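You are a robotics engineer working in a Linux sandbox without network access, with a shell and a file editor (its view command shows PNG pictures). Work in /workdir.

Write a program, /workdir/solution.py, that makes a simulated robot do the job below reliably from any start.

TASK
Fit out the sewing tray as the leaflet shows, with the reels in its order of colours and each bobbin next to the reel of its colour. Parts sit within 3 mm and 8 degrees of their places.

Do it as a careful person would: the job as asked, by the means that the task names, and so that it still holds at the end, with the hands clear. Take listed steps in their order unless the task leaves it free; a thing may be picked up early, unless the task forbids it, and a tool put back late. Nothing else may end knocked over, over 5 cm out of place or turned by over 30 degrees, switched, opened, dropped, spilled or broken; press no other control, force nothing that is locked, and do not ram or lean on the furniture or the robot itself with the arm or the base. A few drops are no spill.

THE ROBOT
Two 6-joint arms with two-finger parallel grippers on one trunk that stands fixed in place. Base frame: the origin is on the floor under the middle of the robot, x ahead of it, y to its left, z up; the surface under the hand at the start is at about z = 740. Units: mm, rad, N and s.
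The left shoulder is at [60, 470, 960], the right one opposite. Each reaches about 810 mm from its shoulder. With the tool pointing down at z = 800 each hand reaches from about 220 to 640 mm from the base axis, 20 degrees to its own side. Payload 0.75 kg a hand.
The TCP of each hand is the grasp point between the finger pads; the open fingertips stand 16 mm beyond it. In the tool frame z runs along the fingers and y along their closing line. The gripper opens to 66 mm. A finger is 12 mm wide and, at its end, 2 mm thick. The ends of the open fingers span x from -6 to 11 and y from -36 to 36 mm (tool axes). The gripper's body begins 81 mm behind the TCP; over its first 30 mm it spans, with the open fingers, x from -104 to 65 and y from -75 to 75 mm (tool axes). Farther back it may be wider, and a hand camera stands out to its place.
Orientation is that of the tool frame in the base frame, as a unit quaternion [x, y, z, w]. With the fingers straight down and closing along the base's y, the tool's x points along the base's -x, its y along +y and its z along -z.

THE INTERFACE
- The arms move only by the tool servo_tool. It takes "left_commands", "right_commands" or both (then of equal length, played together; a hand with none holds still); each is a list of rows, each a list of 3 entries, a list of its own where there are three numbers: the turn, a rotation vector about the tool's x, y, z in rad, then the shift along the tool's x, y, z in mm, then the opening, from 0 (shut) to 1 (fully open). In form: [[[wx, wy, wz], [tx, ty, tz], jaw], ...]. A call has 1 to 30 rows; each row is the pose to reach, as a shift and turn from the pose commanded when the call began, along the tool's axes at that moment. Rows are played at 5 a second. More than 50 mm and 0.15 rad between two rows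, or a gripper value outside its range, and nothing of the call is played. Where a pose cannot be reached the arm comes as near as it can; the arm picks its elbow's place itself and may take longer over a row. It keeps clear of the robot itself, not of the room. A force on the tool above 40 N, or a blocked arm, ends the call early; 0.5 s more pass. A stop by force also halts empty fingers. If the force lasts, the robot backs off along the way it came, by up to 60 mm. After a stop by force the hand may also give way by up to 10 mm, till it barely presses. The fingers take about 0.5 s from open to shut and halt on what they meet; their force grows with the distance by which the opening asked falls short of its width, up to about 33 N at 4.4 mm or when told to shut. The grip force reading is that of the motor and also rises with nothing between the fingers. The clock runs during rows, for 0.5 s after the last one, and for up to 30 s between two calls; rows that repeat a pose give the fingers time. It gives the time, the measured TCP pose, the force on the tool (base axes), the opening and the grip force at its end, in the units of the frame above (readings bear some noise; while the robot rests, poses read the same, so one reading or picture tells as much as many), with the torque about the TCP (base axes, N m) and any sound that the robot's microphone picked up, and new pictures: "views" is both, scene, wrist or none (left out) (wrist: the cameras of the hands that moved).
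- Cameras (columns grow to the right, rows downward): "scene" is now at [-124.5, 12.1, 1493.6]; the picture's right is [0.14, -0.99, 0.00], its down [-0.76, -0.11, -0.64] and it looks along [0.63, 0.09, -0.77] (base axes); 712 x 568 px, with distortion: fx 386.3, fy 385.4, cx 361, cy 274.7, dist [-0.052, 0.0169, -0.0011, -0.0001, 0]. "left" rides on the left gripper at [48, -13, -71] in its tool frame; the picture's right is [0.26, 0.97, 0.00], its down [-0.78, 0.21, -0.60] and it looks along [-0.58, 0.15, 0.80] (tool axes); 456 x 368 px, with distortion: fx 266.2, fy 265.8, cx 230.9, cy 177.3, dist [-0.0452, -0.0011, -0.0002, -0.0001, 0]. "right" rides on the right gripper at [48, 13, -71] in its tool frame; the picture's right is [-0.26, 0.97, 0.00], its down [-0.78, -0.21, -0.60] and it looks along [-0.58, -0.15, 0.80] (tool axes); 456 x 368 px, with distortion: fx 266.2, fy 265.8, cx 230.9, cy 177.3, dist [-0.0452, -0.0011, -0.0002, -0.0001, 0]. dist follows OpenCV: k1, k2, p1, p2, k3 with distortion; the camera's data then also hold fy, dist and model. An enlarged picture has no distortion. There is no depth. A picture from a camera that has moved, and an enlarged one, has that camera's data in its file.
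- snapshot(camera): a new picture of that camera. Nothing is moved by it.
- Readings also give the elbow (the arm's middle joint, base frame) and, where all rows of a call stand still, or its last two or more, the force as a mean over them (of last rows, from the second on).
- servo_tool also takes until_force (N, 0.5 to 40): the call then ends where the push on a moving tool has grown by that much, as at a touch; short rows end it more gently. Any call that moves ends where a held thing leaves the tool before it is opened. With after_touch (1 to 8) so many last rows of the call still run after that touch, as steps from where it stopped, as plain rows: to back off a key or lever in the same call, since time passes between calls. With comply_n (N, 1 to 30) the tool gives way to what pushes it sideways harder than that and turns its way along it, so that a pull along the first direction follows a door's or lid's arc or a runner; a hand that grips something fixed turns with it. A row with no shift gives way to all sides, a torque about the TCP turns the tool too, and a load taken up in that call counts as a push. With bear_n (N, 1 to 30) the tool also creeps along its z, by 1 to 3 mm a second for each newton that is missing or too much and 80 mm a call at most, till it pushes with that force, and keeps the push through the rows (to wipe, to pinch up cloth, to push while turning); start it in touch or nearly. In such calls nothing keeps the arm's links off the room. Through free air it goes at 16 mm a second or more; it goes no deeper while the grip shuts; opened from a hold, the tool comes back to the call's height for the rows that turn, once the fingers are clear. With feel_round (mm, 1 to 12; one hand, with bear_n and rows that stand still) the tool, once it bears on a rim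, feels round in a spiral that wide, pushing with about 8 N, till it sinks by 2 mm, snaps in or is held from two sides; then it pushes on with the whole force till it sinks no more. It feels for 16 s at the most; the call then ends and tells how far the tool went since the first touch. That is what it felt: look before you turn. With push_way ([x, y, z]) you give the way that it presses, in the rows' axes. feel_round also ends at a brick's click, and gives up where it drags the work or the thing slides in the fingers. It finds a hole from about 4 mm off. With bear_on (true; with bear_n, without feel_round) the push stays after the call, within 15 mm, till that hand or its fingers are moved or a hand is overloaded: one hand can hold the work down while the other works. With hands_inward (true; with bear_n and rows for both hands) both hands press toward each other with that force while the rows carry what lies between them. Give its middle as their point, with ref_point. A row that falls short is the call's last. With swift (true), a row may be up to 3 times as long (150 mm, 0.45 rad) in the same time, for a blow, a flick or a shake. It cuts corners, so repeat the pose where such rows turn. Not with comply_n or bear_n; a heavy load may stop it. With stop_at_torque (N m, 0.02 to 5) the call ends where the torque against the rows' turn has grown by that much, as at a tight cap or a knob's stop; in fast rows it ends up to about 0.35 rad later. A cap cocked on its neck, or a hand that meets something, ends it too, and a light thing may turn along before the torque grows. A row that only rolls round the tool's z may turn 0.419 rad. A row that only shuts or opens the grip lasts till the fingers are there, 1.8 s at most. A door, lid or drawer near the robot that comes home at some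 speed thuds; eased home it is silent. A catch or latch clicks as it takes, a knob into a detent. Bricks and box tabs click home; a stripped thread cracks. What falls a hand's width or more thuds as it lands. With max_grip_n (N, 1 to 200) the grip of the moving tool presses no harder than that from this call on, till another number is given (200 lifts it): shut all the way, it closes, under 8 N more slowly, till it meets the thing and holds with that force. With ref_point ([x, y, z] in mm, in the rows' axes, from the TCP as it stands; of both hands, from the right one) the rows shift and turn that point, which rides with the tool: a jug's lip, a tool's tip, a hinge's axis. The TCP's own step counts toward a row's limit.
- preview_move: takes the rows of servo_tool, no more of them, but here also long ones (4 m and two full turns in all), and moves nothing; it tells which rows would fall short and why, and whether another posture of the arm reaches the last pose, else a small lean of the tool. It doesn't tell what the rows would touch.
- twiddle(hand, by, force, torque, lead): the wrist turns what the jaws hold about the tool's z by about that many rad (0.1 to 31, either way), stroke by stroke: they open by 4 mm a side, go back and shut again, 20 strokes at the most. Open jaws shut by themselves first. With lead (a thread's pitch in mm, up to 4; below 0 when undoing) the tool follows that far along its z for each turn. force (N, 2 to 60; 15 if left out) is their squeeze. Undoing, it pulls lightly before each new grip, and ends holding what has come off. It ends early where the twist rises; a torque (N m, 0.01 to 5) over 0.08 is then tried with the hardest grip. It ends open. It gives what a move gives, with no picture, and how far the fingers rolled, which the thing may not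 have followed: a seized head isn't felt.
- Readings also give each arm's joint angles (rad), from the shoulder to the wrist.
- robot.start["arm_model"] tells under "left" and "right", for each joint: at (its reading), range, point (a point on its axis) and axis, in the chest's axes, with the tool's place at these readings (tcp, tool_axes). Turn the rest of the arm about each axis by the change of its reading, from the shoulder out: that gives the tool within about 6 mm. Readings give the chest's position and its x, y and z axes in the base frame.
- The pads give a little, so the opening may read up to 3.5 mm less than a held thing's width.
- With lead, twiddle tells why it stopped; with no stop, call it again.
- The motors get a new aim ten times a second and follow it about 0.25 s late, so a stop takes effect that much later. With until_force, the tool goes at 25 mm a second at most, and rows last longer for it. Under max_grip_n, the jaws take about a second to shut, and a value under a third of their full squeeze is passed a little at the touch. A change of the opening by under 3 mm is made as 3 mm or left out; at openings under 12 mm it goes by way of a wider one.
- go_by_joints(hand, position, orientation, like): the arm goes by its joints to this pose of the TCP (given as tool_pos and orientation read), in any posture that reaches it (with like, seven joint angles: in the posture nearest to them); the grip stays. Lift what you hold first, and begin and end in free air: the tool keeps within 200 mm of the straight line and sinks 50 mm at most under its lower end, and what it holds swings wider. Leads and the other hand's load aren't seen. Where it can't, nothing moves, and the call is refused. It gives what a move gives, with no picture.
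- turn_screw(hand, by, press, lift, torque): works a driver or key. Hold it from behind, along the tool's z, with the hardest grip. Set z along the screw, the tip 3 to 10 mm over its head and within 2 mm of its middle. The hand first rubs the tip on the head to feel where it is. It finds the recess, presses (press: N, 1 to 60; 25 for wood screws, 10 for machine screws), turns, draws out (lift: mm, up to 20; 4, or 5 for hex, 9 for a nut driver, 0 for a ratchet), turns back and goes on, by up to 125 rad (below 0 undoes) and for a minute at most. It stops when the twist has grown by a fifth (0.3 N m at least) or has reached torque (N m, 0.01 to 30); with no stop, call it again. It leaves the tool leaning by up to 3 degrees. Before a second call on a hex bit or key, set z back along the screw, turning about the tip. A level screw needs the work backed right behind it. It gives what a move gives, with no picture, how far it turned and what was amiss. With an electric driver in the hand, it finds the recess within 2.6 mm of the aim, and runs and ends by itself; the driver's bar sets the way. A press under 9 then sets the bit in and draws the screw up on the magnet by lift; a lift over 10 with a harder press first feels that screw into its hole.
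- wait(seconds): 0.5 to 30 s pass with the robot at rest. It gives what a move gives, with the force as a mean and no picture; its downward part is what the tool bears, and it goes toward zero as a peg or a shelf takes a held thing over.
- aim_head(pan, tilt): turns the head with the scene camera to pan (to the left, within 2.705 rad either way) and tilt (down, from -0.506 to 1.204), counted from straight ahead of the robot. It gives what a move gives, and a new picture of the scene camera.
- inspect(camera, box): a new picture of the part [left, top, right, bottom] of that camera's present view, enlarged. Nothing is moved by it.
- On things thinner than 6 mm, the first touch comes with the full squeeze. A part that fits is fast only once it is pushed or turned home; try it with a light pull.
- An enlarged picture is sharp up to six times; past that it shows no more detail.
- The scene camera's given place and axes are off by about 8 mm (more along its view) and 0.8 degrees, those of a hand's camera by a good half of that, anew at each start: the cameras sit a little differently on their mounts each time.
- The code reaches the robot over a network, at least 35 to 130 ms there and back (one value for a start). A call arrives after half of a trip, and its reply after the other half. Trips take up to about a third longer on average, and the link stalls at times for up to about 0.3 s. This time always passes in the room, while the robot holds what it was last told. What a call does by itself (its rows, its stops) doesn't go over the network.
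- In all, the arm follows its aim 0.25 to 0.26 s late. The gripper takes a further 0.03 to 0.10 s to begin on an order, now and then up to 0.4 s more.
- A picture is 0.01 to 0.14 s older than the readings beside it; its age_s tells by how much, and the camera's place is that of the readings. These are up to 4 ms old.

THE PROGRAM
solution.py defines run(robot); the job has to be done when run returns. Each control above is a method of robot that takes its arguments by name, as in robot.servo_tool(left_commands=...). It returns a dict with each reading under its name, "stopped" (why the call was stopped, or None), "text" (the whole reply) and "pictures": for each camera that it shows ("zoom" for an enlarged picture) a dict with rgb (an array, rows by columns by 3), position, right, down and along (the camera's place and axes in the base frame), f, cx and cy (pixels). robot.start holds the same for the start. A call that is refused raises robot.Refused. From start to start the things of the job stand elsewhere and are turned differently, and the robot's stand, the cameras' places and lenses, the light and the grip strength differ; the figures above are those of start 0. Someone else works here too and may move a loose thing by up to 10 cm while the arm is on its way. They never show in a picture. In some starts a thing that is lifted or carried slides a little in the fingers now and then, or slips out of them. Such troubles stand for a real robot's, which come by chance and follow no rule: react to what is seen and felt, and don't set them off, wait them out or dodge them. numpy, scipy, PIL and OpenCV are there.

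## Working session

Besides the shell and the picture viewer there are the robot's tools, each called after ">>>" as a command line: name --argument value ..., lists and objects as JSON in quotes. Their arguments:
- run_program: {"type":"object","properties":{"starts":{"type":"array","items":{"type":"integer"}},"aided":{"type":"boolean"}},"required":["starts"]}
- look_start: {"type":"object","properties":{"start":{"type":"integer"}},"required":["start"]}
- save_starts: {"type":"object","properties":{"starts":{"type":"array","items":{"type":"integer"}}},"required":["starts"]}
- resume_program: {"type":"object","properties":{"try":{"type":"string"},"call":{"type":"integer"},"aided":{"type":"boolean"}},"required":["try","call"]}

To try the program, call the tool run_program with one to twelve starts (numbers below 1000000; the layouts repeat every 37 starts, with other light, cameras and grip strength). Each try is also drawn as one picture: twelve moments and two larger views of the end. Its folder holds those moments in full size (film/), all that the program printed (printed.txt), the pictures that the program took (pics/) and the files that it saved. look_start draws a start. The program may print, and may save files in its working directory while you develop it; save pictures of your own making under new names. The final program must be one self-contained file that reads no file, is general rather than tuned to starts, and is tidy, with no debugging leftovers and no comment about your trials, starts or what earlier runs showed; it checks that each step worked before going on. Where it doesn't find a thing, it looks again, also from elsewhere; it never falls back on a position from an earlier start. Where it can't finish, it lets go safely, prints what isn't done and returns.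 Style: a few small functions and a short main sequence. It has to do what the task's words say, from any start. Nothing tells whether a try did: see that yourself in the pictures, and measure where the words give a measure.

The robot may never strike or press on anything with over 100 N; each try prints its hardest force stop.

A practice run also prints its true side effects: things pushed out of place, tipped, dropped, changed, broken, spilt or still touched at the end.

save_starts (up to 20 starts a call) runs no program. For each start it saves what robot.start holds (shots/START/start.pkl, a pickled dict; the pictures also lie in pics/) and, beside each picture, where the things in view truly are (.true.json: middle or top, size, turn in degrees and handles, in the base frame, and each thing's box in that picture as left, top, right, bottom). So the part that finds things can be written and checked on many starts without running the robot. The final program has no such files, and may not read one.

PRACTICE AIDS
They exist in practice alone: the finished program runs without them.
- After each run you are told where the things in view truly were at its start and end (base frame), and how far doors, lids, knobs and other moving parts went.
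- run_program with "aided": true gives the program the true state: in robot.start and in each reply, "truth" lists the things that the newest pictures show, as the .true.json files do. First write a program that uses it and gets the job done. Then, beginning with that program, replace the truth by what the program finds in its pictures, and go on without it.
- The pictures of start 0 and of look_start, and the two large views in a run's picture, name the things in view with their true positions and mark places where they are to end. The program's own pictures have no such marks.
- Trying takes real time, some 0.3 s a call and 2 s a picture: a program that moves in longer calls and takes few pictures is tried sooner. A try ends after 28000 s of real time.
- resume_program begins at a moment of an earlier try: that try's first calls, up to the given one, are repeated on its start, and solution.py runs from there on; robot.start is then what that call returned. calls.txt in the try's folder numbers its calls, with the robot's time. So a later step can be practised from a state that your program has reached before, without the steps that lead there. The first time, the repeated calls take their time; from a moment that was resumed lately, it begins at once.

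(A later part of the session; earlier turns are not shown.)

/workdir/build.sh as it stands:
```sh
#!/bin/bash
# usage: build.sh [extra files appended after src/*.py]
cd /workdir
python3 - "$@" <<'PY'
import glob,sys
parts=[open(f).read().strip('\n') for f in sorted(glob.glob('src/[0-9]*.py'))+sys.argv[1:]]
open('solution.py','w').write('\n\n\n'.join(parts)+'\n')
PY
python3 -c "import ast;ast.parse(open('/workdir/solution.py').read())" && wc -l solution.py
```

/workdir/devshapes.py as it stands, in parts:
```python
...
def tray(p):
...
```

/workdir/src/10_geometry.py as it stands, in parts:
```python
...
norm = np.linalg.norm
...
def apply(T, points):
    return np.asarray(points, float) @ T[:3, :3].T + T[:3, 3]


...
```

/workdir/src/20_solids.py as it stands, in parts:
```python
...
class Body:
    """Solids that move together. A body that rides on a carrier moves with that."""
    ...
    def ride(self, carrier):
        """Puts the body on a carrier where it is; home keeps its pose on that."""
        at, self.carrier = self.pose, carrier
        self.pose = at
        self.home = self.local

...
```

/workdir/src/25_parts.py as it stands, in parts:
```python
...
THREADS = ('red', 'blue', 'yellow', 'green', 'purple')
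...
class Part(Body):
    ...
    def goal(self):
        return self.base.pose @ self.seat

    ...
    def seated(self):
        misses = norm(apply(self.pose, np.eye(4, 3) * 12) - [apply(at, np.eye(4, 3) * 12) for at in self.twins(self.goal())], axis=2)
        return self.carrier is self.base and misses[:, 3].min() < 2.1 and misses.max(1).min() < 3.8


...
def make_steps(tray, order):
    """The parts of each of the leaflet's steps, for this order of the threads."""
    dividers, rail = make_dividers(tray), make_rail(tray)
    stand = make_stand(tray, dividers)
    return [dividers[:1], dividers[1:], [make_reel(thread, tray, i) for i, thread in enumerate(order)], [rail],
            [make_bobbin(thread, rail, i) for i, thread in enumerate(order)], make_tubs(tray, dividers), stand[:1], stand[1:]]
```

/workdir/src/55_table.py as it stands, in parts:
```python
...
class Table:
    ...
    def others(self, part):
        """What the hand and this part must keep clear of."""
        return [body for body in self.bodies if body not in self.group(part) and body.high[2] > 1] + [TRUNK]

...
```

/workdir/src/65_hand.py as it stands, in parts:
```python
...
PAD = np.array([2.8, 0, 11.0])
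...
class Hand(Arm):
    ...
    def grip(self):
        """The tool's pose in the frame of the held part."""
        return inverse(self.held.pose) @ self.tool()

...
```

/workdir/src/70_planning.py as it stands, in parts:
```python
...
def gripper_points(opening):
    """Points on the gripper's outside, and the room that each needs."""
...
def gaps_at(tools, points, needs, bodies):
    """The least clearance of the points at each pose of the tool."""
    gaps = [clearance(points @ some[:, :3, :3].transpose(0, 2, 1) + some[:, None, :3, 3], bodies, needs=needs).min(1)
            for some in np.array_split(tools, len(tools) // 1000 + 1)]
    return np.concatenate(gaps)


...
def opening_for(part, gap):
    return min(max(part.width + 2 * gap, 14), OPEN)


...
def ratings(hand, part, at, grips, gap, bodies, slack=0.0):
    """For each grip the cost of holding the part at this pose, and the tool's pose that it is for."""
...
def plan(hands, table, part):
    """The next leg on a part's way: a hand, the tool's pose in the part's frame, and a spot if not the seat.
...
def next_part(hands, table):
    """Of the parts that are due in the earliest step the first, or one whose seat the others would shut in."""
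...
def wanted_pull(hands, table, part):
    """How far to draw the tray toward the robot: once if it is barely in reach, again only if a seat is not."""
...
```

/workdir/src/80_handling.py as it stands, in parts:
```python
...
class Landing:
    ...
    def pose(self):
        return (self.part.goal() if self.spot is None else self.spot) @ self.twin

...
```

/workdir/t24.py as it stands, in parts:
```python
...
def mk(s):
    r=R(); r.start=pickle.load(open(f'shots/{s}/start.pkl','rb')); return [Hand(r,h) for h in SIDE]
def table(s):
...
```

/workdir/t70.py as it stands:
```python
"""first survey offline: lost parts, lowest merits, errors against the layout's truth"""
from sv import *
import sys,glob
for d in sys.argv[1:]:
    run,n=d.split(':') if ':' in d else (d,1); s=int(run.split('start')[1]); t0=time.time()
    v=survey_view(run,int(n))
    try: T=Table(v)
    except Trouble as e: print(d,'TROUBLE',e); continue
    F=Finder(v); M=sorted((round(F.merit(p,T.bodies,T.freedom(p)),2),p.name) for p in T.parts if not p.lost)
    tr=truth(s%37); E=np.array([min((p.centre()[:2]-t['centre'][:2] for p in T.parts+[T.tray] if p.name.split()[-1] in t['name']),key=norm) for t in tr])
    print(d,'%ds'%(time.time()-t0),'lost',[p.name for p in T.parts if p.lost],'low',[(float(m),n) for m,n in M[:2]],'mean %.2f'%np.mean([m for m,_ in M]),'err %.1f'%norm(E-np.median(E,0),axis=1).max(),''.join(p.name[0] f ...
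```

```bash
cd /workdir && export OMP_NUM_THREADS=1; cat > t72.py <<'E'
"""the last six parts' grips at the seat, with true finger gaps to the tubs; re-seating of tubs in a full tray"""
import sys; a=sys.argv[1:]; sys.argv=sys.argv[:1]
exec(open('t24.py').read().split('for s in map')[0])
for s in map(int,a):
    H=mk(s); T=table(s); T.steps=make_steps(T.tray,THREADS); new=sum(T.steps,[]); T.bodies=[T.tray,T.rack]+T.backdrop+new
    for p,o in zip(new,T.parts): p.pose=o.pose
    T.parts=new; o=[]
    def seat(p): p.ride(None); p.pose=p.goal(); p.ride(p.base)
    for p in T.parts[:14]: seat(p)
    def go(p):
        for k in range(4):
            try: hand,grip,spot=plan(H,T,p)
            except Trouble: o.append(p.name+' FAIL'); break
            if spot is None:
                c,tool=ratings(hand,p,p.goal(),grip[None],2,T.others(p)); tubs=[Body(b.name,b.solids,b.pose) for b in T.parts[14:17] if b is not p and b.seated()]
                o.append('%s%s:%s%+.0f/%.0f g%.1f'%('@'*k,p.name[:3],hand.side[0],np.degrees(np.arcsin(-tool[0,2,0])),norm(apply(grip,PAD)[:2]),gaps_at(tool,*gripper_points(opening_for(p,2)),tubs)[0])); break
            p.ride(None); p.pose=spot
        seat(p)
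    while (p:=next_part(H,T)):
        d=wanted_pull(H,T,p)
        if d: o.append('PULL%d'%d); T.pulls+=1; T.tray.pose=pose((-d,0,0))@T.tray.pose; continue
        go(p)
    o.append('||')
    for p in T.parts[14:17]: p.pose=p.pose@pose((3*np.sign(p.seat[0,3]-87),3*np.sign(p.seat[1,3]),0)); go(p)
    print(s,' '.join(o),flush=True)
E
(timeout 560 python3 t72.py $(seq 0 2 36) > v/o1.txt 2>&1 & timeout 560 python3 t72.py $(seq 1 2 36) > v/o2.txt 2>&1; wait); cat v/o1.txt v/o2.txt | sort -n | cut -c1-210
```

```text
0 pin:r+30/0 g20.0 can:r-20/0 g20.0 rib:r+50/0 g20.0 blo:r-35/14 g4.5 thi:r-10/0 g13.8 nee:r-10/0 g20.0 || pin:l+10/0 g9.7 can:r+20/0 g16.3 rib:l-10/0 g15.9
1 pin:r-10/0 g20.0 can:r-10/0 g20.0 rib:r-10/0 g15.9 blo:r-35/14 g4.5 thi:r+0/0 g19.5 nee:r+0/0 g20.0 || pin:r+10/0 g9.7 can:r+0/0 g20.0 rib:r+10/0 g15.1
2 pin:r-10/0 g20.0 can:r-10/0 g20.0 rib:r-10/0 g15.9 blo:r-20/14 g3.6 thi:r-10/0 g18.7 nee:r-10/0 g20.0 || pin:r+10/0 g7.9 can:r-10/0 g16.5 rib:r+10/0 g15.1
3 PULL30 pin:r-20/0 g20.0 can:r-20/0 g20.0 rib:r+10/0 g15.1 @blo:r-25/14 g3.8 thi:r-0/0 g19.0 nee:r-10/0 g20.0 || pin:r+20/0 g4.5 can:r-10/0 g16.5 rib:r+10/0 g15.1
4 pin:r+25/0 g20.0 can:r-20/0 g20.0 rib:r-20/0 g20.0 blo:r-40/14 g4.4 thi:r-40/0 g14.2 nee:r-10/0 g20.0 || pin:r-40/0 g4.1 can:r+20/0 g16.3 rib:r+20/0 g15.8
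5 pin:r-25/0 g20.0 can:r-20/0 g16.3 rib:r-10/0 g15.9 blo:r-25/14 g3.8 thi:r-10/0 g16.0 nee:r-10/0 g20.0 || pin:r+25/0 g2.5 can:r-25/0 g11.6 rib:r-10/0 g15.9
6 PULL30 pin:r+20/0 g20.0 can:r-10/0 g20.0 rib:r+10/0 g15.1 blo:r-25/14 g3.8 thi:r+45/0 g12.1 nee:r+0/0 g20.0 || pin:r+20/0 g4.5 can:r+10/0 g20.0 rib:r+10/0 g15.1
7 pin:r-35/0 g20.0 can:r-25/0 g20.0 rib:r-20/0 g20.0 blo:r-35/14 g4.5 thi:r-10/0 g18.7 nee:r-10/0 g20.0 || pin:l+40/0 g1.9 can:r+25/0 g11.7 rib:r+20/0 g15.8
8 pin:r-10/0 g20.0 can:r-10/0 g20.0 rib:r-10/0 g15.9 blo:r-40/14 g4.4 thi:r+0/0 g19.0 nee:r-10/0 g20.0 || pin:r+10/0 g9.7 can:r-10/0 g16.5 rib:r+10/0 g15.1
9 pin:r-10/0 g20.0 can:r-10/0 g20.0 rib:r-10/0 g15.9 blo:r-25/14 g3.8 thi:r+0/0 g15.8 nee:r+0/0 g20.0 || pin:r+10/0 g9.7 can:r-10/0 g16.5 rib:r-10/0 g15.9
10 pin:r+20/0 g20.0 can:r-10/0 g20.0 rib:r+10/0 g15.1 blo:r-35/14 g4.5 thi:r+0/0 g20.0 nee:r+0/0 g20.0 || pin:r+20/0 g4.5 can:r+10/0 g20.0 rib:r+10/0 g15.1
11 pin:r-10/0 g20.0 can:r-20/0 g16.3 rib:r-25/0 g15.1 @blo:l-30/14 g4.1 thi:r-35/0 g10.7 nee:r-35/0 g20.0 || pin:r-10/0 g14.1 can:l-10/0 g16.5 rib:r+25/0 g17.2
12 pin:r-30/0 g20.0 can:r-10/0 g20.0 rib:r-10/0 g15.9 blo:r-20/14 g3.6 thi:r+0/0 g19.0 nee:r-20/0 g20.0 || pin:r+10/0 g9.7 can:r-10/0 g16.5 rib:r+10/0 g15.1
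13 pin:r-35/0 g20.0 can:r-25/0 g20.0 rib:r-20/0 g20.0 blo:r-35/14 g4.5 thi:r-10/0 g18.7 nee:r-10/0 g20.0 || pin:l+40/0 g1.9 can:r+20/0 g16.3 rib:r+20/0 g15.8
14 pin:r-10/0 g20.0 can:r-10/0 g20.0 rib:r-20/0 g17.9 blo:r-30/14 g4.1 thi:r-25/0 g12.7 nee:r-20/0 g20.0 || pin:r-10/0 g14.1 can:r-10/0 g19.6 rib:r+20/0 g17.6
15 pin:r+25/0 g20.0 can:r-20/0 g20.0 rib:r-20/0 g20.0 blo:r-35/14 g4.5 thi:r-10/0 g20.0 nee:r-10/0 g20.0 || pin:l+25/0 g5.2 can:r+20/0 g16.3 rib:r+20/0 g15.8
16 pin:r+10/0 g20.0 can:r-10/0 g20.0 rib:r-10/0 g15.9 blo:r-35/14 g4.5 thi:r+0/0 g19.5 nee:r+0/0 g20.0 || pin:r+10/0 g9.7 can:r+0/0 g20.0 rib:r+10/0 g15.1
17 pin:r-40/0 g20.0 can:r-25/0 g20.0 rib:r-30/0 g15.8 blo:r-35/14 g4.5 thi:r-20/0 g20.0 nee:r-20/0 g20.0 || pin:l+30/0 g9.1 can:r-25/0 g11.6 rib:l+20/0 g15.8
18 pin:r+20/0 g20.0 can:r-10/0 g20.0 rib:r+10/0 g15.1 blo:r-35/14 g4.5 thi:r+0/0 g20.0 nee:r+0/0 g20.0 || pin:r+20/0 g4.5 can:r+10/0 g20.0 rib:r+10/0 g15.1
19 pin:r+20/0 g20.0 can:r-10/0 g20.0 rib:r+10/0 g15.1 blo:r-35/14 g4.5 thi:r-10/0 g20.0 nee:r-10/0 g20.0 || pin:r+20/0 g4.5 can:r+20/0 g16.3 rib:r+10/0 g15.1
20 pin:r+20/0 g20.0 can:r-10/0 g20.0 rib:r+10/0 g15.1 blo:r-35/14 g4.5 thi:r+0/0 g20.0 nee:r+0/0 g20.0 || pin:r+20/0 g4.5 can:r+10/0 g20.0 rib:r+10/0 g15.1
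21 PULL30 pin:r-30/0 g20.0 can:r-25/0 g16.1 rib:r-10/0 g15.9 blo:r-25/14 g3.8 thi:r-10/0 g16.0 nee:r-10/0 g20.0 || pin:r+27/1 g1.5 can:r-25/0 g11.6 rib:r-10/0 g15.9
22 pin:r+10/0 g20.0 can:r-10/0 g20.0 rib:r-10/0 g15.9 blo:r-35/14 g4.5 thi:r+0/0 g20.0 nee:r+0/0 g20.0 || pin:r+10/0 g9.7 can:r+0/0 g20.0 rib:r+10/0 g15.1
23 pin:r-20/0 g20.0 can:r-10/0 g20.0 rib:r-10/0 g15.9 blo:r-25/14 g3.8 thi:r+0/0 g19.0 nee:r+0/0 g20.0 || pin:r+20/0 g7.1 can:r-10/0 g16.5 rib:r-10/0 g15.9
24 pin:r+25/0 g20.0 can:r-20/0 g20.0 rib:r-10/0 g20.0 blo:r-35/14 g4.5 thi:r-10/0 g20.0 nee:r-10/0 g20.0 || pin:r+25/0 g2.9 can:r+20/0 g16.3 rib:r+20/0 g15.8
25 pin:r-40/0 g20.0 can:r-25/0 g20.0 rib:r-25/0 g20.0 blo:r-35/14 g4.5 thi:r-10/0 g18.7 nee:r-20/0 g20.0 || pin:l+20/0 g6.7 can:r+30/0 g11.7 rib:l+20/0 g15.8
26 pin:r+20/0 g20.0 can:r-10/0 g20.0 rib:r+10/0 g15.1 blo:r-35/14 g4.5 thi:r-10/0 g20.0 nee:r-10/0 g20.0 || pin:r+20/0 g4.5 can:r+20/0 g16.3 rib:r+10/0 g15.1
27 pin:r+20/0 g20.0 can:r-30/0 g12.1 rib:r-30/0 g12.1 @blo:l-30/14 g4.1 thi:r-40/0 g9.5 nee:r-40/0 g20.0 || pin:r+25/0 g15.4 can:l+0/0 g20.0 rib:l+20/0 g20.0
28 pin:r+25/0 g20.0 can:r-20/0 g20.0 rib:r-20/0 g20.0 blo:r-35/14 g4.5 thi:r-10/0 g20.0 nee:r-10/0 g20.0 || pin:r-40/0 g4.1 can:r+20/0 g16.3 rib:r+20/0 g15.8
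29 pin:r+20/0 g20.0 can:r-10/0 g20.0 rib:r+10/0 g15.1 blo:r-30/14 g4.1 thi:r+0/0 g20.0 nee:r+0/0 g20.0 || pin:r+20/0 g4.5 can:r+10/0 g16.1 rib:r+10/0 g15.1
30 pin:r-10/0 g20.0 can:r-10/0 g20.0 rib:r-10/0 g15.9 blo:r-40/14 g4.9 thi:r+0/0 g20.0 nee:r+0/0 g20.0 || pin:r+10/0 g9.7 can:r+0/0 g20.0 rib:r+10/0 g15.1
31 pin:r-10/0 g20.0 can:r-10/0 g20.0 rib:r-10/0 g15.9 blo:r-35/14 g4.5 thi:r+0/0 g20.0 nee:r+0/0 g20.0 || pin:r+10/0 g9.7 can:r+0/0 g20.0 rib:r+10/0 g15.1
32 pin:r+10/0 g20.0 can:r-10/0 g20.0 rib:r-10/0 g15.9 blo:r-35/14 g4.5 thi:r+0/0 g20.0 nee:r+0/0 g20.0 || pin:r+10/0 g7.9 can:r+10/0 g20.0 rib:r+10/0 g15.1
33 pin:r-40/0 g20.0 can:r-25/0 g20.0 rib:r-30/0 g20.0 blo:r-20/14 g3.6 thi:r-20/0 g13.7 nee:r-20/0 g20.0 || pin:l+20/0 g6.7 can:r-25/0 g11.6 rib:l+10/0 g15.1
34 pin:r+25/0 g20.0 can:r-20/0 g20.0 rib:r-20/0 g20.0 blo:r-35/14 g4.5 thi:r-10/0 g20.0 nee:r-10/0 g20.0 || pin:r-40/0 g4.1 can:r+20/0 g16.3 rib:r+20/0 g15.8
35 pin:r+20/0 g20.0 can:r-10/0 g20.0 rib:r+10/0 g15.1 blo:r-35/14 g4.5 thi:r+0/0 g20.0 nee:r+0/0 g20.0 || pin:r+20/0 g4.5 can:r+10/0 g20.0 rib:r+10/0 g15.1
36 pin:r+10/0 g20.0 can:r-25/0 g20.0 rib:r+20/0 g17.6 @blo:r-35/14 g3.8 thi:r-30/0 g11.9 nee:r-35/0 g20.0 || pin:r+20/0 g14.4 can:r-25/0 g20.0 rib:r+20/0 g17.6
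```

```bash
cd /workdir
cat > sm.sh <<'E'
#!/bin/bash
# sm.sh RUN: one summary per start
for d in runs/$1_start*/; do echo "== ${d:5} $(grep -h CHECK $d/trace.txt | sed 's/ t0 y0//g; s/[a-z ]*:unseen;*//g' | cut -d' ' -f3- | cut -c1-${2:-60}) att $(grep -c ATTEMPT $d/trace.txt) legs $(grep -c PLAN $d/trace.txt)"; grep -h "TROUBLE\|SOUND\|Traceback" $d/trace.txt | cut -c1-110 | head -8; done
E
chmod +x sm.sh; ./build.sh exp/trace.py
```

```text
2133 solution.py
```

>>> run_program --starts '[31,207,208,17,312,65,66,67,69,71,72,39]' --aided true

```text
start 31: the program ran to its end; ended at 1430 s after 721 calls; force stops 0; side effects: none; picture: runs/033_start31/film.png
truly, at the start (base frame, mm): sewing tray middle [515.0, -100.0, 761.0], turned -90.0 degrees; long divider middle [372.0, -45.0, 757.0], turned -94.0 degrees; short divider middle [292.0, -40.0, 757.0], turned -94.0 degrees; short divider middle [332.0, -43.0, 757.0], turned -94.0 degrees; bobbin rail middle [472.0, 380.0, 761.0], turned -38.0 degrees; cotton reel middle [485.0, 279.0, 761.0], turned 126.0 degrees; wound bobbin middle [388.0, 156.0, 746.0], turned 80.0 degrees; cotton reel middle [558.0, 105.0, 761.0], turned -13.0 degrees; wound bobbin middle [507.0, 167.0, 746.0], turned -13.0 degrees; cotton reel middle [573.0, 273.0, 761.0], turned -119.0 degrees; wound bobbin middle [391.0, 198.0, 746.0], turned 127.0 degrees; cotton reel middle [477.0, 216.0, 761.0], turned -114.0 degrees; wound bobbin middle [327.0, 53.0, 746.0], turned 63.0 degrees; cotton reel middle [664.0, 210.0, 761.0], turned 45.0 degrees; wound bobbin middle [344.0, 170.0, 746.0], turned -138.0 degrees; pincushion middle [320.0, -398.0, 765.0], turned -97.0 degrees
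truly, at the end (base frame, mm): sewing tray middle [515.0, -100.0, 761.0], turned -90.0 degrees; long divider middle [516.0, -100.0, 760.0], turned -90.0 degrees; short divider middle [515.0, -187.0, 760.0], turned 180.0 degrees; short divider middle [516.0, -127.0, 760.0], turned 180.0 degrees; bobbin rail middle [486.0, -40.0, 769.0], turned 89.0 degrees; cotton reel middle [547.0, 28.0, 769.0], turned 140.0 degrees; wound bobbin middle [486.0, 28.0, 786.0], turned 1.0 degrees; wound bobbin middle [486.0, -5.0, 786.0], turned 30.0 degrees; cotton reel middle [546.0, -41.0, 769.0], turned -105.0 degrees; wound bobbin middle [485.0, -39.0, 786.0], turned 171.0 degrees; cotton reel middle [545.0, -74.0, 769.0], turned -102.0 degrees; cotton reel middle [546.0, -108.0, 769.0], turned -2.0 degrees; button canister middle [544.0, -217.0, 772.0], turned -106.0 degrees; ribbon roll middle [485.0, -158.0, 769.0], turned 73.0 degrees; tool block middle [486.0, -217.0, 773.0], turned -91.0 degrees; brass thimble middle [474.0, -205.0, 795.0], turned -161.0 degrees
red bobbin: it is not where it should be
Not done: nothing

start 207: the program ran to its end; ended at 1458 s after 729 calls; force stops 0; side effects: none; picture: runs/033_start207/film.png
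truly, at the start (base frame, mm): sewing tray middle [527.0, -80.0, 761.0], turned -91.0 degrees; long divider middle [418.0, -9.0, 757.0], turned -87.0 degrees; short divider middle [338.0, -12.0, 757.0], turned -87.0 degrees; short divider middle [378.0, -11.0, 757.0], turned -87.0 degrees; bobbin rail middle [342.0, 188.0, 761.0], turned 82.0 degrees; cotton reel middle [495.0, 310.0, 761.0], turned -73.0 degrees; wound bobbin middle [499.0, 115.0, 746.0], turned -167.0 degrees; cotton reel middle [593.0, 124.0, 761.0], turned 159.0 degrees; wound bobbin middle [525.0, 373.0, 746.0], turned -121.0 degrees; cotton reel middle [660.0, 353.0, 761.0], turned -95.0 degrees; wound bobbin middle [421.0, 220.0, 746.0], turned -70.0 degrees; cotton reel middle [681.0, 182.0, 761.0], turned -118.0 degrees; wound bobbin middle [615.0, 176.0, 746.0], turned 120.0 degrees; cotton reel middle [643.0, 252.0, 761.0], turned 178.0 degrees; wound bobbin middle [537.0, 189.0, 746.0], turned 145.0 degrees; pincushion middle [454.0, -326.0, 765.0], turned -133.0 degrees
truly, at the end (base frame, mm): sewing tray middle [527.0, -80.0, 761.0], turned -91.0 degrees; long divider middle [527.0, -80.0, 760.0], turned -91.0 degrees; short divider middle [525.0, -168.0, 760.0], turned 179.0 degrees; short divider middle [526.0, -107.0, 760.0], turned 179.0 degrees; bobbin rail middle [498.0, -19.0, 769.0], turned -90.0 degrees; cotton reel middle [558.0, -21.0, 769.0], turned 159.0 degrees; wound bobbin middle [498.0, -19.0, 786.0], turned -146.0 degrees; cotton reel middle [557.0, -54.0, 769.0], turned 166.0 degrees; wound bobbin middle [498.0, -53.0, 786.0], turned 59.0 degrees; cotton reel middle [557.0, -88.0, 769.0], turned 131.0 degrees; wound bobbin middle [497.0, -87.0, 786.0],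 turned 68.0 degrees; pincushion middle [555.0, -138.0, 773.0], turned 149.0 degrees; button canister middle [555.0, -197.0, 772.0], turned 25.0 degrees; tool block middle [494.0, -197.0, 773.0], turned -91.0 degrees
red bobbin: the tray is not where it should be
Not done: nothing

start 208: the program ran to its end; ended at 1500 s after 752 calls; force stops 0; side effects: none; picture: runs/033_start208/film.png
truly, at the start (base frame, mm): sewing tray middle [570.0, -115.0, 761.0], turned -84.0 degrees; long divider middle [438.0, -120.0, 757.0], turned -80.0 degrees; short divider middle [359.0, -134.0, 757.0], turned -80.0 degrees; short divider middle [399.0, -127.0, 757.0], turned -80.0 degrees; bobbin rail middle [347.0, 121.0, 761.0], turned -124.0 degrees; cotton reel middle [667.0, 168.0, 761.0], turned 69.0 degrees; wound bobbin middle [481.0, 130.0, 746.0], turned 125.0 degrees; cotton reel middle [620.0, 113.0, 761.0], turned 33.0 degrees; wound bobbin middle [473.0, 284.0, 746.0], turned 34.0 degrees; cotton reel middle [575.0, 412.0, 761.0], turned 27.0 degrees; wound bobbin middle [431.0, 110.0, 746.0], turned 73.0 degrees; cotton reel middle [573.0, 185.0, 761.0], turned 101.0 degrees; wound bobbin middle [567.0, 138.0, 746.0], turned -146.0 degrees; cotton reel middle [557.0, 266.0, 761.0], turned -57.0 degrees; wound bobbin middle [448.0, 240.0, 746.0], turned 69.0 degrees; pincushion middle [537.0, -582.0, 765.0], turned 63.0 degrees
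truly, at the end (base frame, mm): sewing tray middle [571.0, -115.0, 761.0], turned -84.0 degrees; long divider middle [571.0, -114.0, 760.0], turned -84.0 degrees; short divider middle [580.0, -201.0, 760.0], turned 6.0 degrees; short divider middle [574.0, -142.0, 760.0], turned -174.0 degrees; bobbin rail middle [534.0, -58.0, 769.0], turned -84.0 degrees; wound bobbin middle [542.0, -125.0, 786.0], turned 134.0 degrees; pincushion middle [607.0, -168.0, 773.0], turned -174.0 degrees; button canister middle [615.0, -227.0, 772.0], turned -159.0 degrees; ribbon roll middle [548.0, -175.0, 769.0], turned 12.0 degrees; tool block middle [555.0, -234.0, 773.0], turned -84.0 degrees; brass thimble middle [541.0, -223.0, 795.0], turned 167.0 degrees; needle case middle [567.0, -244.0, 789.0], turned -31.0 degrees
green reel: it is not where it should be
Not done: nothing

start 17: the program ran to its end; ended at 1311 s after 679 calls; force stops 0; side effects: none; picture: runs/033_start17/film.png
truly, at the start (base frame, mm): sewing tray middle [560.0, 87.0, 761.0], turned -100.0 degrees; long divider middle [400.0, 96.0, 757.0], turned -104.0 degrees; short divider middle [322.0, 116.0, 757.0], turned -104.0 degrees; short divider middle [361.0, 106.0, 757.0], turned -104.0 degrees; bobbin rail middle [379.0, 480.0, 761.0], turned -73.0 degrees; cotton reel middle [620.0, 474.0, 761.0], turned 101.0 degrees; wound bobbin middle [394.0, 324.0, 746.0], turned -1.0 degrees; cotton reel middle [693.0, 197.0, 761.0], turned 146.0 degrees; wound bobbin middle [528.0, 514.0, 746.0], turned -136.0 degrees; cotton reel middle [581.0, 564.0, 761.0], turned -119.0 degrees; wound bobbin middle [649.0, 325.0, 746.0], turned 12.0 degrees; cotton reel middle [551.0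, 345.0, 761.0], turned 150.0 degrees; wound bobbin middle [414.0, 281.0, 746.0], turned 56.0 degrees; cotton reel middle [607.0, 381.0, 761.0], turned -175.0 degrees; wound bobbin middle [516.0, 432.0, 746.0], turned -98.0 degrees; pincushion middle [363.0, -149.0, 765.0], turned -23.0 degrees
truly, at the end (base frame, mm): sewing tray middle [560.0, 88.0, 761.0], turned -100.0 degrees; long divider middle [560.0, 88.0, 760.0], turned -100.0 degrees; short divider middle [545.0, 2.0, 760.0], turned 170.0 degrees; short divider middle [555.0, 61.0, 760.0], turned -10.0 degrees; cotton reel middle [600.0, 142.0, 769.0], turned 98.0 degrees; cotton reel middle [594.0, 109.0, 769.0], turned 35.0 degrees; cotton reel middle [589.0, 75.0, 769.0], turned 85.0 degrees; wound bobbin middle [530.0, 86.0, 786.0], turned 177.0 degrees; pincushion middle [579.0, 26.0, 773.0], turned -115.0 degrees; tool block middle [509.0, -21.0, 773.0], turned -101.0 degrees; needle case middle [517.0, -34.0, 789.0], turned -143.0 degrees
Not done: nothing

start 312: the program ran to its end; ended at 1587 s after 803 calls; force stops 0; side effects: none; picture: runs/033_start312/film.png
truly, at the start (base frame, mm): sewing tray middle [575.0, -149.0, 761.0], turned -109.0 degrees; long divider middle [405.0, -79.0, 757.0], turned -89.0 degrees; short divider middle [325.0, -80.0, 757.0], turned -89.0 degrees; short divider middle [365.0, -79.0, 757.0], turned -89.0 degrees; bobbin rail middle [333.0, 88.0, 761.0], turned 65.0 degrees; cotton reel middle [416.0, 166.0, 761.0], turned -137.0 degrees; wound bobbin middle [419.0, 117.0, 746.0], turned 33.0 degrees; cotton reel middle [588.0, 82.0, 761.0], turned -74.0 degrees; wound bobbin middle [614.0, 369.0, 746.0], turned -157.0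 degrees; cotton reel middle [612.0, 276.0, 761.0], turned -117.0 degrees; wound bobbin middle [593.0, 184.0, 746.0], turned 111.0 degrees; cotton reel middle [531.0, 123.0, 761.0], turned 94.0 degrees; wound bobbin middle [502.0, 47.0, 746.0], turned 105.0 degrees; cotton reel middle [641.0, 146.0, 761.0], turned 97.0 degrees; wound bobbin middle [467.0, 224.0, 746.0], turned 133.0 degrees; pincushion middle [662.0, -441.0, 765.0], turned 82.0 degrees
truly, at the end (base frame, mm): sewing tray middle [575.0, -148.0, 761.0], turned -109.0 degrees; long divider middle [575.0, -148.0, 760.0], turned -109.0 degrees; short divider middle [546.0, -230.0, 760.0], turned -19.0 degrees; short divider middle [566.0, -173.0, 760.0], turned 161.0 degrees; bobbin rail middle [566.0, -81.0, 769.0], turned 71.0 degrees; cotton reel middle [600.0, -165.0, 769.0], turned 138.0 degrees; wound bobbin middle [543.0, -145.0, 786.0], turned -142.0 degrees; pincushion middle [584.0, -211.0, 773.0], turned 101.0 degrees; button canister middle [564.0, -268.0, 772.0], turned 53.0 degrees; ribbon roll middle [527.0, -192.0, 769.0], turned 36.0 degrees; tool block middle [509.0, -248.0, 773.0], turned -109.0 degrees; brass thimble middle [502.0, -232.0, 795.0], turned 64.0 degrees; needle case middle [516.0, -262.0, 789.0], turned 94.0 degrees
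Not done: nothing

start 65: the program ran to its end; ended at 1554 s after 769 calls; force stops 0; side effects: none; picture: runs/033_start65/film.png
truly, at the start (base frame, mm): sewing tray middle [566.0, -5.0, 761.0], turned -96.0 degrees; long divider middle [439.0, -9.0, 757.0], turned -96.0 degrees; short divider middle [359.0, 0.0, 757.0], turned -96.0 degrees; short divider middle [399.0, -4.0, 757.0], turned -96.0 degrees; bobbin rail middle [375.0, 368.0, 761.0], turned -92.0 degrees; cotton reel middle [579.0, 339.0, 761.0], turned 70.0 degrees; wound bobbin middle [453.0, 282.0, 746.0], turned 9.0 degrees; cotton reel middle [587.0, 213.0, 761.0], turned 78.0 degrees; wound bobbin middle [449.0, 426.0, 746.0], turned 149.0 degrees; cotton reel middle [713.0, 375.0, 761.0], turned 110.0 degrees; wound bobbin middle [458.0, 233.0, 746.0], turned -39.0 degrees; cotton reel middle [528.0, 208.0, 761.0], turned 74.0 degrees; wound bobbin middle [523.0, 251.0, 746.0], turned -82.0 degrees; cotton reel middle [720.0, 231.0, 761.0], turned -24.0 degrees; wound bobbin middle [317.0, 220.0, 746.0], turned 77.0 degrees; pincushion middle [534.0, -254.0, 765.0], turned 9.0 degrees
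truly, at the end (base frame, mm): sewing tray middle [537.0, -9.0, 761.0], turned -98.0 degrees; long divider middle [537.0, -9.0, 760.0], turned -98.0 degrees; short divider middle [533.0, -36.0, 760.0], turned 172.0 degrees; bobbin rail middle [516.0, 55.0, 769.0], turned 82.0 degrees; cotton reel middle [585.0, 113.0, 769.0], turned 61.0 degrees; wound bobbin middle [525.0, 123.0, 786.0], turned -59.0 degrees; cotton reel middle [579.0, 81.0, 769.0], turned 57.0 degrees; wound bobbin middle [521.0, 89.0, 786.0], turned -38.0 degrees; cotton reel middle [575.0, 46.0, 769.0], turned 41.0 degrees; wound bobbin middle [516.0, 55.0, 786.0], turned -92.0 degrees; cotton reel middle [570.0, 13.0, 769.0], turned 98.0 degrees; wound bobbin middle [511.0, 21.0, 786.0], turned -31.0 degrees; cotton reel middle [565.0, -21.0, 769.0], turned -78.0 degrees; wound bobbin middle [507.0, -13.0, 786.0], turned -51.0 degrees; ribbon roll middle [500.0, -61.0, 769.0], turned 101.0 degrees; brass thimble middle [483.0, -534.0, 751.0], turned 133.0 degrees
thimble: it is not where it should be
thimble: it is not where it should be
thimble: it is not where it should be
thimble: it is not where it should be
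thimble: it is not where it should be
thimble: it is not where it should be
Not done: thimble

start 66: the program ran to its end; ended at 1616 s after 827 calls; force stops 0; side effects: none; picture: runs/033_start66/film.png
truly, at the start (base frame, mm): sewing tray middle [508.0, -2.0, 761.0], turned -85.0 degrees; long divider middle [397.0, 64.0, 757.0], turned -87.0 degrees; short divider middle [317.0, 61.0, 757.0], turned -87.0 degrees; short divider middle [357.0, 62.0, 757.0], turned -87.0 degrees; bobbin rail middle [311.0, 306.0, 761.0], turned -105.0 degrees; cotton reel middle [621.0, 251.0, 761.0], turned 109.0 degrees; wound bobbin middle [424.0, 250.0, 746.0], turned 69.0 degrees; cotton reel middle [638.0, 109.0, 761.0], turned 39.0 degrees; wound bobbin middle [506.0, 362.0, 746.0], turned -8.0 degrees; cotton reel middle [562.0, 302.0, 761.0], turned 15.0 degrees; wound bobbin middle [513.0, 319.0, 746.0], turned -19.0 degrees; cotton reel middle [514.0, 264.0, 761.0], turned 13.0 degrees; wound bobbin middle [592.0, 196.0, 746.0], turned 175.0 degrees; cotton reel middle [718.0, 226.0, 761.0], turned 71.0 degrees; wound bobbin middle [468.0, 407.0, 746.0], turned 70.0 degrees; pincushion middle [378.0, -393.0, 765.0], turned -122.0 degrees
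truly, at the end (base frame, mm): sewing tray middle [510.0, -1.0, 761.0], turned -86.0 degrees; long divider middle [510.0, -1.0, 760.0], turned -86.0 degrees; short divider middle [516.0, -88.0, 760.0], turned -176.0 degrees; short divider middle [512.0, -28.0, 760.0], turned -176.0 degrees; bobbin rail middle [476.0, 57.0, 769.0], turned 94.0 degrees; wound bobbin middle [470.0, 125.0, 786.0], turned -77.0 degrees; wound bobbin middle [473.0, 90.0, 786.0], turned 9.0 degrees; wound bobbin middle [476.0, 57.0, 786.0], turned -134.0 degrees; cotton reel middle [538.0, 27.0, 769.0], turned 18.0 degrees; wound bobbin middle [479.0, 23.0, 786.0], turned 150.0 degrees; cotton reel middle [541.0, -7.0, 769.0], turned -1.0 degrees; wound bobbin middle [481.0, -12.0, 786.0], turned -88.0 degrees
red reel: it does not go in
rail: it slipped out of the fingers
Not done: nothing

start 67: the program ran to its end; ended at 1314 s after 677 calls; force stops 0; side effects: none; picture: runs/033_start67/film.png
truly, at the start (base frame, mm): sewing tray middle [488.0, -113.0, 761.0], turned -86.0 degrees; long divider middle [359.0, -117.0, 757.0], turned -97.0 degrees; short divider middle [280.0, -107.0, 757.0], turned -97.0 degrees; short divider middle [319.0, -112.0, 757.0], turned -97.0 degrees; bobbin rail middle [554.0, 371.0, 761.0], turned -161.0 degrees; cotton reel middle [507.0, 211.0, 761.0], turned 107.0 degrees; wound bobbin middle [395.0, 161.0, 746.0], turned -173.0 degrees; cotton reel middle [510.0, 103.0, 761.0], turned -115.0 degrees; wound bobbin middle [568.0, 156.0, 746.0], turned 92.0 degrees; cotton reel middle [518.0, 259.0, 761.0], turned 81.0 degrees; wound bobbin middle [457.0, 200.0, 746.0], turned -26.0 degrees; cotton reel middle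 [558.0, 104.0, 761.0], turned 97.0 degrees; wound bobbin middle [422.0, 73.0, 746.0], turned 79.0 degrees; cotton reel middle [629.0, 187.0, 761.0], turned 38.0 degrees; wound bobbin middle [363.0, 307.0, 746.0], turned -25.0 degrees; pincushion middle [308.0, -489.0, 765.0], turned -18.0 degrees
truly, at the end (base frame, mm): sewing tray middle [487.0, -109.0, 761.0], turned -86.0 degrees; long divider middle [487.0, -109.0, 760.0], turned -86.0 degrees; short divider middle [494.0, -196.0, 760.0], turned 4.0 degrees; short divider middle [489.0, -137.0, 760.0], turned 4.0 degrees; bobbin rail middle [453.0, -52.0, 769.0], turned 94.0 degrees; wound bobbin middle [450.0, -18.0, 786.0], turned 81.0 degrees; wound bobbin middle [452.0, -52.0, 786.0], turned -129.0 degrees; wound bobbin middle [455.0, -86.0, 786.0], turned -7.0 degrees; cotton reel middle [518.0, -115.0, 769.0], turned -6.0 degrees; wound bobbin middle [458.0, -120.0, 786.0], turned 10.0 degrees; tool block middle [467.0, -227.0, 773.0], turned -86.0 degrees
Not done: nothing

start 69: the program ran to its end; ended at 1235 s after 642 calls; force stops 0; side effects: none; picture: runs/033_start69/film.png
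truly, at the start (base frame, mm): sewing tray middle [510.0, -23.0, 761.0], turned -92.0 degrees; long divider middle [377.0, 39.0, 757.0], turned -104.0 degrees; short divider middle [299.0, 59.0, 757.0], turned -104.0 degrees; short divider middle [338.0, 49.0, 757.0], turned -104.0 degrees; bobbin rail middle [327.0, 314.0, 761.0], turned 76.0 degrees; cotton reel middle [558.0, 360.0, 761.0], turned 128.0 degrees; wound bobbin middle [409.0, 260.0, 746.0], turned -94.0 degrees; cotton reel middle [627.0, 41.0, 761.0], turned -179.0 degrees; wound bobbin middle [500.0, 415.0, 746.0], turned 106.0 degrees; cotton reel middle [632.0, 234.0, 761.0], turned -80.0 degrees; wound bobbin middle [389.0, 297.0, 746.0], turned 91.0 degrees; cotton reel middle [589.0, 175.0, 761.0], turned -102.0 degrees; wound bobbin middle [467.0, 210.0, 746.0], turned -120.0 degrees; cotton reel middle [550.0, 297.0, 761.0], turned 22.0 degrees; wound bobbin middle [455.0, 375.0, 746.0], turned 80.0 degrees; pincushion middle [405.0, -273.0, 765.0], turned 48.0 degrees
truly, at the end (base frame, mm): sewing tray middle [508.0, -21.0, 761.0], turned -92.0 degrees; long divider middle [508.0, -21.0, 760.0], turned -92.0 degrees; short divider middle [505.0, -108.0, 760.0], turned 178.0 degrees; short divider middle [508.0, -48.0, 760.0], turned 178.0 degrees; bobbin rail middle [481.0, 40.0, 769.0], turned -92.0 degrees; cotton reel middle [543.0, 106.0, 769.0], turned 111.0 degrees; cotton reel middle [541.0, 72.0, 769.0], turned 119.0 degrees; cotton reel middle [540.0, 38.0, 769.0], turned -128.0 degrees; cotton reel middle [540.0, 4.0, 769.0], turned -179.0 degrees; cotton reel middle [539.0, -30.0, 769.0], turned 20.0 degrees; wound bobbin middle [479.0, -28.0, 786.0], turned -43.0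 degrees; brass thimble middle [462.0, -124.0, 795.0], turned -22.0 degrees
Not done: nothing

start 71: the program ran to its end; ended at 1554 s after 813 calls; force stops 0; side effects: none; picture: runs/033_start71/film.png
truly, at the start (base frame, mm): sewing tray middle [538.0, 34.0, 761.0], turned -92.0 degrees; long divider middle [373.0, 4.0, 757.0], turned -87.0 degrees; short divider middle [293.0, 1.0, 757.0], turned -87.0 degrees; short divider middle [333.0, 3.0, 757.0], turned -87.0 degrees; bobbin rail middle [324.0, 173.0, 761.0], turned 92.0 degrees; cotton reel middle [465.0, 335.0, 761.0], turned 32.0 degrees; wound bobbin middle [261.0, 195.0, 746.0], turned 88.0 degrees; cotton reel middle [649.0, 166.0, 761.0], turned -85.0 degrees; wound bobbin middle [512.0, 467.0, 746.0], turned -81.0 degrees; cotton reel middle [603.0, 248.0, 761.0], turned 162.0 degrees; wound bobbin middle [478.0, 281.0, 746.0], turned -62.0 degrees; cotton reel middle [528.0, 237.0, 761.0], turned 65.0 degrees; wound bobbin middle [394.0, 220.0, 746.0], turned -33.0 degrees; cotton reel middle [576.0, 337.0, 761.0], turned 101.0 degrees; wound bobbin middle [401.0, 356.0, 746.0], turned 11.0 degrees; pincushion middle [544.0, -255.0, 765.0], turned -13.0 degrees
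truly, at the end (base frame, mm): sewing tray middle [536.0, 37.0, 761.0], turned -92.0 degrees; long divider middle [536.0, 37.0, 760.0], turned -92.0 degrees; short divider middle [533.0, -50.0, 760.0], turned 178.0 degrees; short divider middle [535.0, 9.0, 760.0], turned -2.0 degrees; bobbin rail middle [508.0, 98.0, 769.0], turned -92.0 degrees; cotton reel middle [571.0, 163.0, 769.0], turned -135.0 degrees; cotton reel middle [569.0, 130.0, 769.0], turned -162.0 degrees; wound bobbin middle [510.0, 132.0, 786.0], turned -9.0 degrees; cotton reel middle [568.0, 96.0, 769.0], turned 114.0 degrees; wound bobbin middle [509.0, 98.0, 786.0], turned -125.0 degrees; cotton reel middle [567.0, 61.0, 769.0], turned 63.0 degrees; wound bobbin middle [507.0, 64.0, 786.0], turned -169.0 degrees; cotton reel middle [565.0, 28.0, 769.0], turned -21.0 degrees; wound bobbin middle [505.0, 30.0, 786.0], turned -24.0 degrees; pincushion middle [563.0, -22.0, 773.0], turned -62.0 degrees
purple bobbin: it is not where it should be
purple bobbin: a pose is out of reach
Not done: nothing

start 72: the program ran to its end; ended at 1456 s after 755 calls; force stops 0; side effects: none; picture: runs/033_start72/film.png
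truly, at the start (base frame, mm): sewing tray middle [532.0, -25.0, 761.0], turned -91.0 degrees; long divider middle [385.0, -21.0, 757.0], turned -89.0 degrees; short divider middle [305.0, -22.0, 757.0], turned -89.0 degrees; short divider middle [345.0, -21.0, 757.0], turned -89.0 degrees; bobbin rail middle [343.0, 231.0, 761.0], turned 82.0 degrees; cotton reel middle [411.0, 361.0, 761.0], turned 124.0 degrees; wound bobbin middle [289.0, 157.0, 746.0], turned 101.0 degrees; cotton reel middle [624.0, 183.0, 761.0], turned -12.0 degrees; wound bobbin middle [426.0, 412.0, 746.0], turned -53.0 degrees; cotton reel middle [656.0, 358.0, 761.0], turned 142.0 degrees; wound bobbin middle [552.0, 310.0, 746.0], turned -23.0 degrees; cotton reel middle [552.0, 210.0, 761.0], turned 176.0 degrees; wound bobbin middle [494.0, 207.0, 746.0], turned -63.0 degrees; cotton reel middle [509.0, 260.0, 761.0], turned -144.0 degrees; wound bobbin middle [306.0, 364.0, 746.0], turned 55.0 degrees; pincushion middle [733.0, -246.0, 765.0], turned 93.0 degrees
truly, at the end (base frame, mm): sewing tray middle [532.0, -24.0, 761.0], turned -92.0 degrees; long divider middle [531.0, -24.0, 760.0], turned -92.0 degrees; short divider middle [529.0, -111.0, 760.0], turned 178.0 degrees; short divider middle [531.0, -52.0, 760.0], turned 178.0 degrees; bobbin rail middle [503.0, 37.0, 769.0], turned -92.0 degrees; cotton reel middle [565.0, 68.0, 769.0], turned -43.0 degrees; wound bobbin middle [505.0, 72.0, 786.0], turned 126.0 degrees; cotton reel middle [563.0, 35.0, 769.0], turned 51.0 degrees; wound bobbin middle [503.0, 38.0, 786.0], turned -99.0 degrees; cotton reel middle [563.0, 1.0, 769.0], turned -169.0 degrees; wound bobbin middle [502.0, 4.0, 786.0], turned -34.0 degrees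; cotton reel middle [562.0, -33.0, 769.0], turned 157.0 degrees; wound bobbin middle [501.0, -30.0, 786.0], turned 113.0 degrees; pincushion middle [559.0, -83.0, 773.0], turned 147.0 degrees
purple bobbin: it is not where it should be
Not done: nothing

start 39: the program ran to its end; ended at 1630 s after 836 calls; force stops 0; side effects: none; picture: runs/033_start39/film.png
truly, at the start (base frame, mm): sewing tray middle [556.0, -110.0, 761.0], turned -86.0 degrees; long divider middle [382.0, -166.0, 757.0], turned -77.0 degrees; short divider middle [304.0, -184.0, 757.0], turned -77.0 degrees; short divider middle [343.0, -175.0, 757.0], turned -77.0 degrees; bobbin rail middle [322.0, 148.0, 761.0], turned -100.0 degrees; cotton reel middle [397.0, 90.0, 761.0], turned -142.0 degrees; wound bobbin middle [394.0, 163.0, 746.0], turned -89.0 degrees; cotton reel middle [537.0, 85.0, 761.0], turned 19.0 degrees; wound bobbin middle [555.0, 320.0, 746.0], turned -107.0 degrees; cotton reel middle [638.0, 219.0, 761.0], turned -60.0 degrees; wound bobbin middle [473.0, 191.0, 746.0], turned -14.0 degrees; cotton reel middle [525.0, 142.0, 761.0], turned 78.0 degrees; wound bobbin middle [442.0, 113.0, 746.0], turned -170.0 degrees; cotton reel middle [566.0, 226.0, 761.0], turned -123.0 degrees; wound bobbin middle [385.0, 267.0, 746.0], turned 63.0 degrees; pincushion middle [291.0, -518.0, 765.0], turned -129.0 degrees
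truly, at the end (base frame, mm): sewing tray middle [556.0, -109.0, 761.0], turned -86.0 degrees; wound bobbin middle [527.0, -118.0, 786.0], turned -128.0 degrees; tool block middle [535.0, -227.0, 773.0], turned -87.0 degrees
rail: it slipped out of the fingers
pincushion: it slipped out of the fingers
Not done: nothing
```

```bash
cd /workdir && ./sm.sh $(ls runs | tail -1 | cut -c1-3) 20
```

```text
== 033_start17/ CHECK worst 2.6 rail att 22 legs 22
== 033_start207/ CHECK worst 1.4 red  att 23 legs 23
[379 949s] TROUBLE the tray is not where it should be
== 033_start208/ CHECK worst 2.6 red  att 25 legs 25
[272 667s] TROUBLE it is not where it should be
== 033_start31/ CHECK worst 2.0 red  att 23 legs 23
[383 919s] TROUBLE it is not where it should be
== 033_start312/ CHECK worst 2.3 blue att 26 legs 25
== 033_start39/ CHECK worst 1.9 bloc att 26 legs 27
[390 891s] TROUBLE the arm stopped: stopped in row 9 (right hand): the held thing left the tool; the commanded
[390 891s] TROUBLE it slipped out of the fingers
[617 1441s] TROUBLE the arm stopped: stopped in row 10 (right hand): the held thing left the tool; the command
[617 1441s] TROUBLE it slipped out of the fingers
== 033_start65/ CHECK worst 426.4 bl att 23 legs 26
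[637 1570s] TROUBLE it is not where it should be
[649 1604s] TROUBLE it is not where it should be
[689 1705s] TROUBLE it is not where it should be
[719 1781s] TROUBLE it is not where it should be
[731 1807s] TROUBLE it is not where it should be
[742 1830s] TROUBLE it is not where it should be
== 033_start66/ CHECK worst 1.2 att 29 legs 22
[244 642s] TROUBLE it does not go in
[437 1099s] TROUBLE the arm stopped: stopped in row 7 (left hand): the held thing left the tool; the commanded
[437 1099s] TROUBLE it slipped out of the fingers
== 033_start67/ CHECK worst 2.2 gree att 23 legs 21
== 033_start69/ CHECK worst 1.8 blue att 20 legs 20
== 033_start71/ CHECK worst 1.1 att 27 legs 23
[506 1233s] TROUBLE it is not where it should be
[530 1291s] TROUBLE a pose is out of reach
== 033_start72/ CHECK worst 1.5 yell att 24 legs 24
[482 1198s] TROUBLE it is not where it should be
```

```bash
cd /workdir
grep -n "PLAN thimble" -A7 runs/033_start65/trace.txt | cut -c1-170 | head -40
```

```text
668:[631 1556s] PLAN thimble right tilt 0 cost 0.4 grip [ 0.   0.  11.7] from [ 518.51 -459.56  740.  ] 
669-[635 1567s]   look 243 r corr -0.4 -0.5 -0.1 | 0 -0 1 thit:0.77
670-[636 1569s]   reach 1 miss 1.2 0.1 -0.2 2.4 | -3 2 2 run-in 0 w 30.4
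671-[637 1570s]   look 244 r corr 0.0 0.0 0.0 | 0 0 0 thit:0.00
672-[637 1570s]   presence -0.89 thimble
673-[637 1570s] TROUBLE it is not where it should be
674-[647 1585s] survey 245
675-[647 1595s] UPDATE lond:p0.12 rair:p0.37 shod:p0.07 shod:p-0.06 blob:p0.80 pinp:p0.57 canc:p0.56 ribr:p0.65 neec:0.91 redr:p0.46 blur:p0.36 yelr:p0.44 grer:p0.42 purr
--
677:[647 1597s] PLAN thimble right tilt 55 cost 1.6 grip [-1.5  -0.   13.37] from [ 476.68 -531.02  748.2 ] VIA [ 365. -300.]
678-[649 1604s]   look 246 r corr 0.0 0.0 0.0 | 0 0 0 thit:0.00
679-[649 1604s]   presence -0.09 thimble
680-[649 1604s] TROUBLE it is not where it should be
681-[657 1619s] survey 247
682-[657 1623s] UPDATE lond:p0.12 rair:p0.38 shod:p0.07 shod:p-0.06 blob:p0.80 pinp:p0.57 canc:p0.56 ribr:p0.65 neec:0.91 redr:p0.46 blur:p0.37 yelr:p0.44 grer:p0.42 purr
683-[657 1623s] PLAN needle case right tilt 0 cost 0.1 grip [ 0.   0.  49.7] from [ 389.2  -132.18  740.  ] 
684-[660 1631s]   look 248 r corr 0.6 -0.2 0.3 | 1 0 2 trat:0.93 blob:0.81 neec:0.91
--
714:[686 1697s] PLAN thimble right tilt 50 cost 1.1 grip [-1.5  -0.   13.49] from [ 476.68 -531.02  748.2 ] VIA [ 365. -180.]
715-[689 1705s]   look 259 r corr 0.0 0.0 0.0 | 0 0 0 thit:0.00
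716-[689 1705s]   presence -0.02 thimble
717-[689 1705s] TROUBLE it is not where it should be
718-[697 1717s] survey 260
719-[697 1722s] UPDATE lond:p0.11 rair:p0.38 shod:p0.07 shod:p-0.07 blob:p0.81 pinp:p0.57 canc:p0.60 ribr:p0.64 neec:p0.59 redr:p0.46 blur:p0.37 yelr:p0.44 grer:p0.42 pur
720-[699 1728s]   look 261 l corr -5.7 -6.7 -2.0 | 6 -18 -45 trat:0.84 racr:0.93 lond:0.99 shod:0.87 yelr:0.49 grer:0.77 purr:0.70 rair:0.92 redb:0.48 yelb:0.52 greb:0.67
721-[701 1733s]   look 262 l corr -0.1 0.7 -1.5 | 0 -3 -2 trat:0.89 racr:0.89 lond:0.99 shod:0.90 redr:0.61 blur:0.86 yelr:0.57 grer:0.83 purr:0.60 rair:0.84 blub:0.82 ye
--
726:[715 1769s] PLAN thimble right tilt -40 cost 1.0 grip [-1.5  -0.   13.58] from [ 476.68 -531.02  748.2 ] VIA [ 365. -180.]
727-[719 1781s]   look 267 r corr 0.0 0.0 0.0 | 0 0 0 
728-[719 1781s]   presence 0.00 thimble
729-[719 1781s] TROUBLE it is not where it should be
730-[728 1795s] survey 268
731-[728 1799s] UPDATE lond:p0.12 rair:p0.37 shod:p0.07 shod:p-0.07 blob:p0.80 pinp:p0.57 canc:p0.60 ribr:p0.64 neec:p0.59 redr:p0.46 blur:p0.37 yelr:p0.44 grer:p0.42 pur
732:[728 1800s] PLAN thimble right tilt -40 cost 0.9 grip [-1.5  -0.   13.58] from [ 476.68 -531.02  748.2 ] VIA [ 365. -180.]
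733-[731 1807s]   look 269 r corr 0.0 0.0 0.0 | 0 0 0 
734-[731 1807s]   presence 0.00 thimble
735-[731 1807s] TROUBLE it is not where it should be
736-[740 1820s] survey 270
737-[740 1823s] UPDATE lond:p0.12 rair:p0.38 shod:p0.07 shod:p-0.07 blob:p0.80 pinp:p0.57 canc:p0.60 ribr:p0.64 neec:p0.59 redr:p0.46 blur:p0.37 yelr:p0.43 grer:p0.42 pur
738:[740 1824s] PLAN thimble right tilt 55 cost 0.8 grip [-1.5  -0.   13.37] from [ 476.68 -531.02  748.2 ] VIA [ 365. -180.]
```

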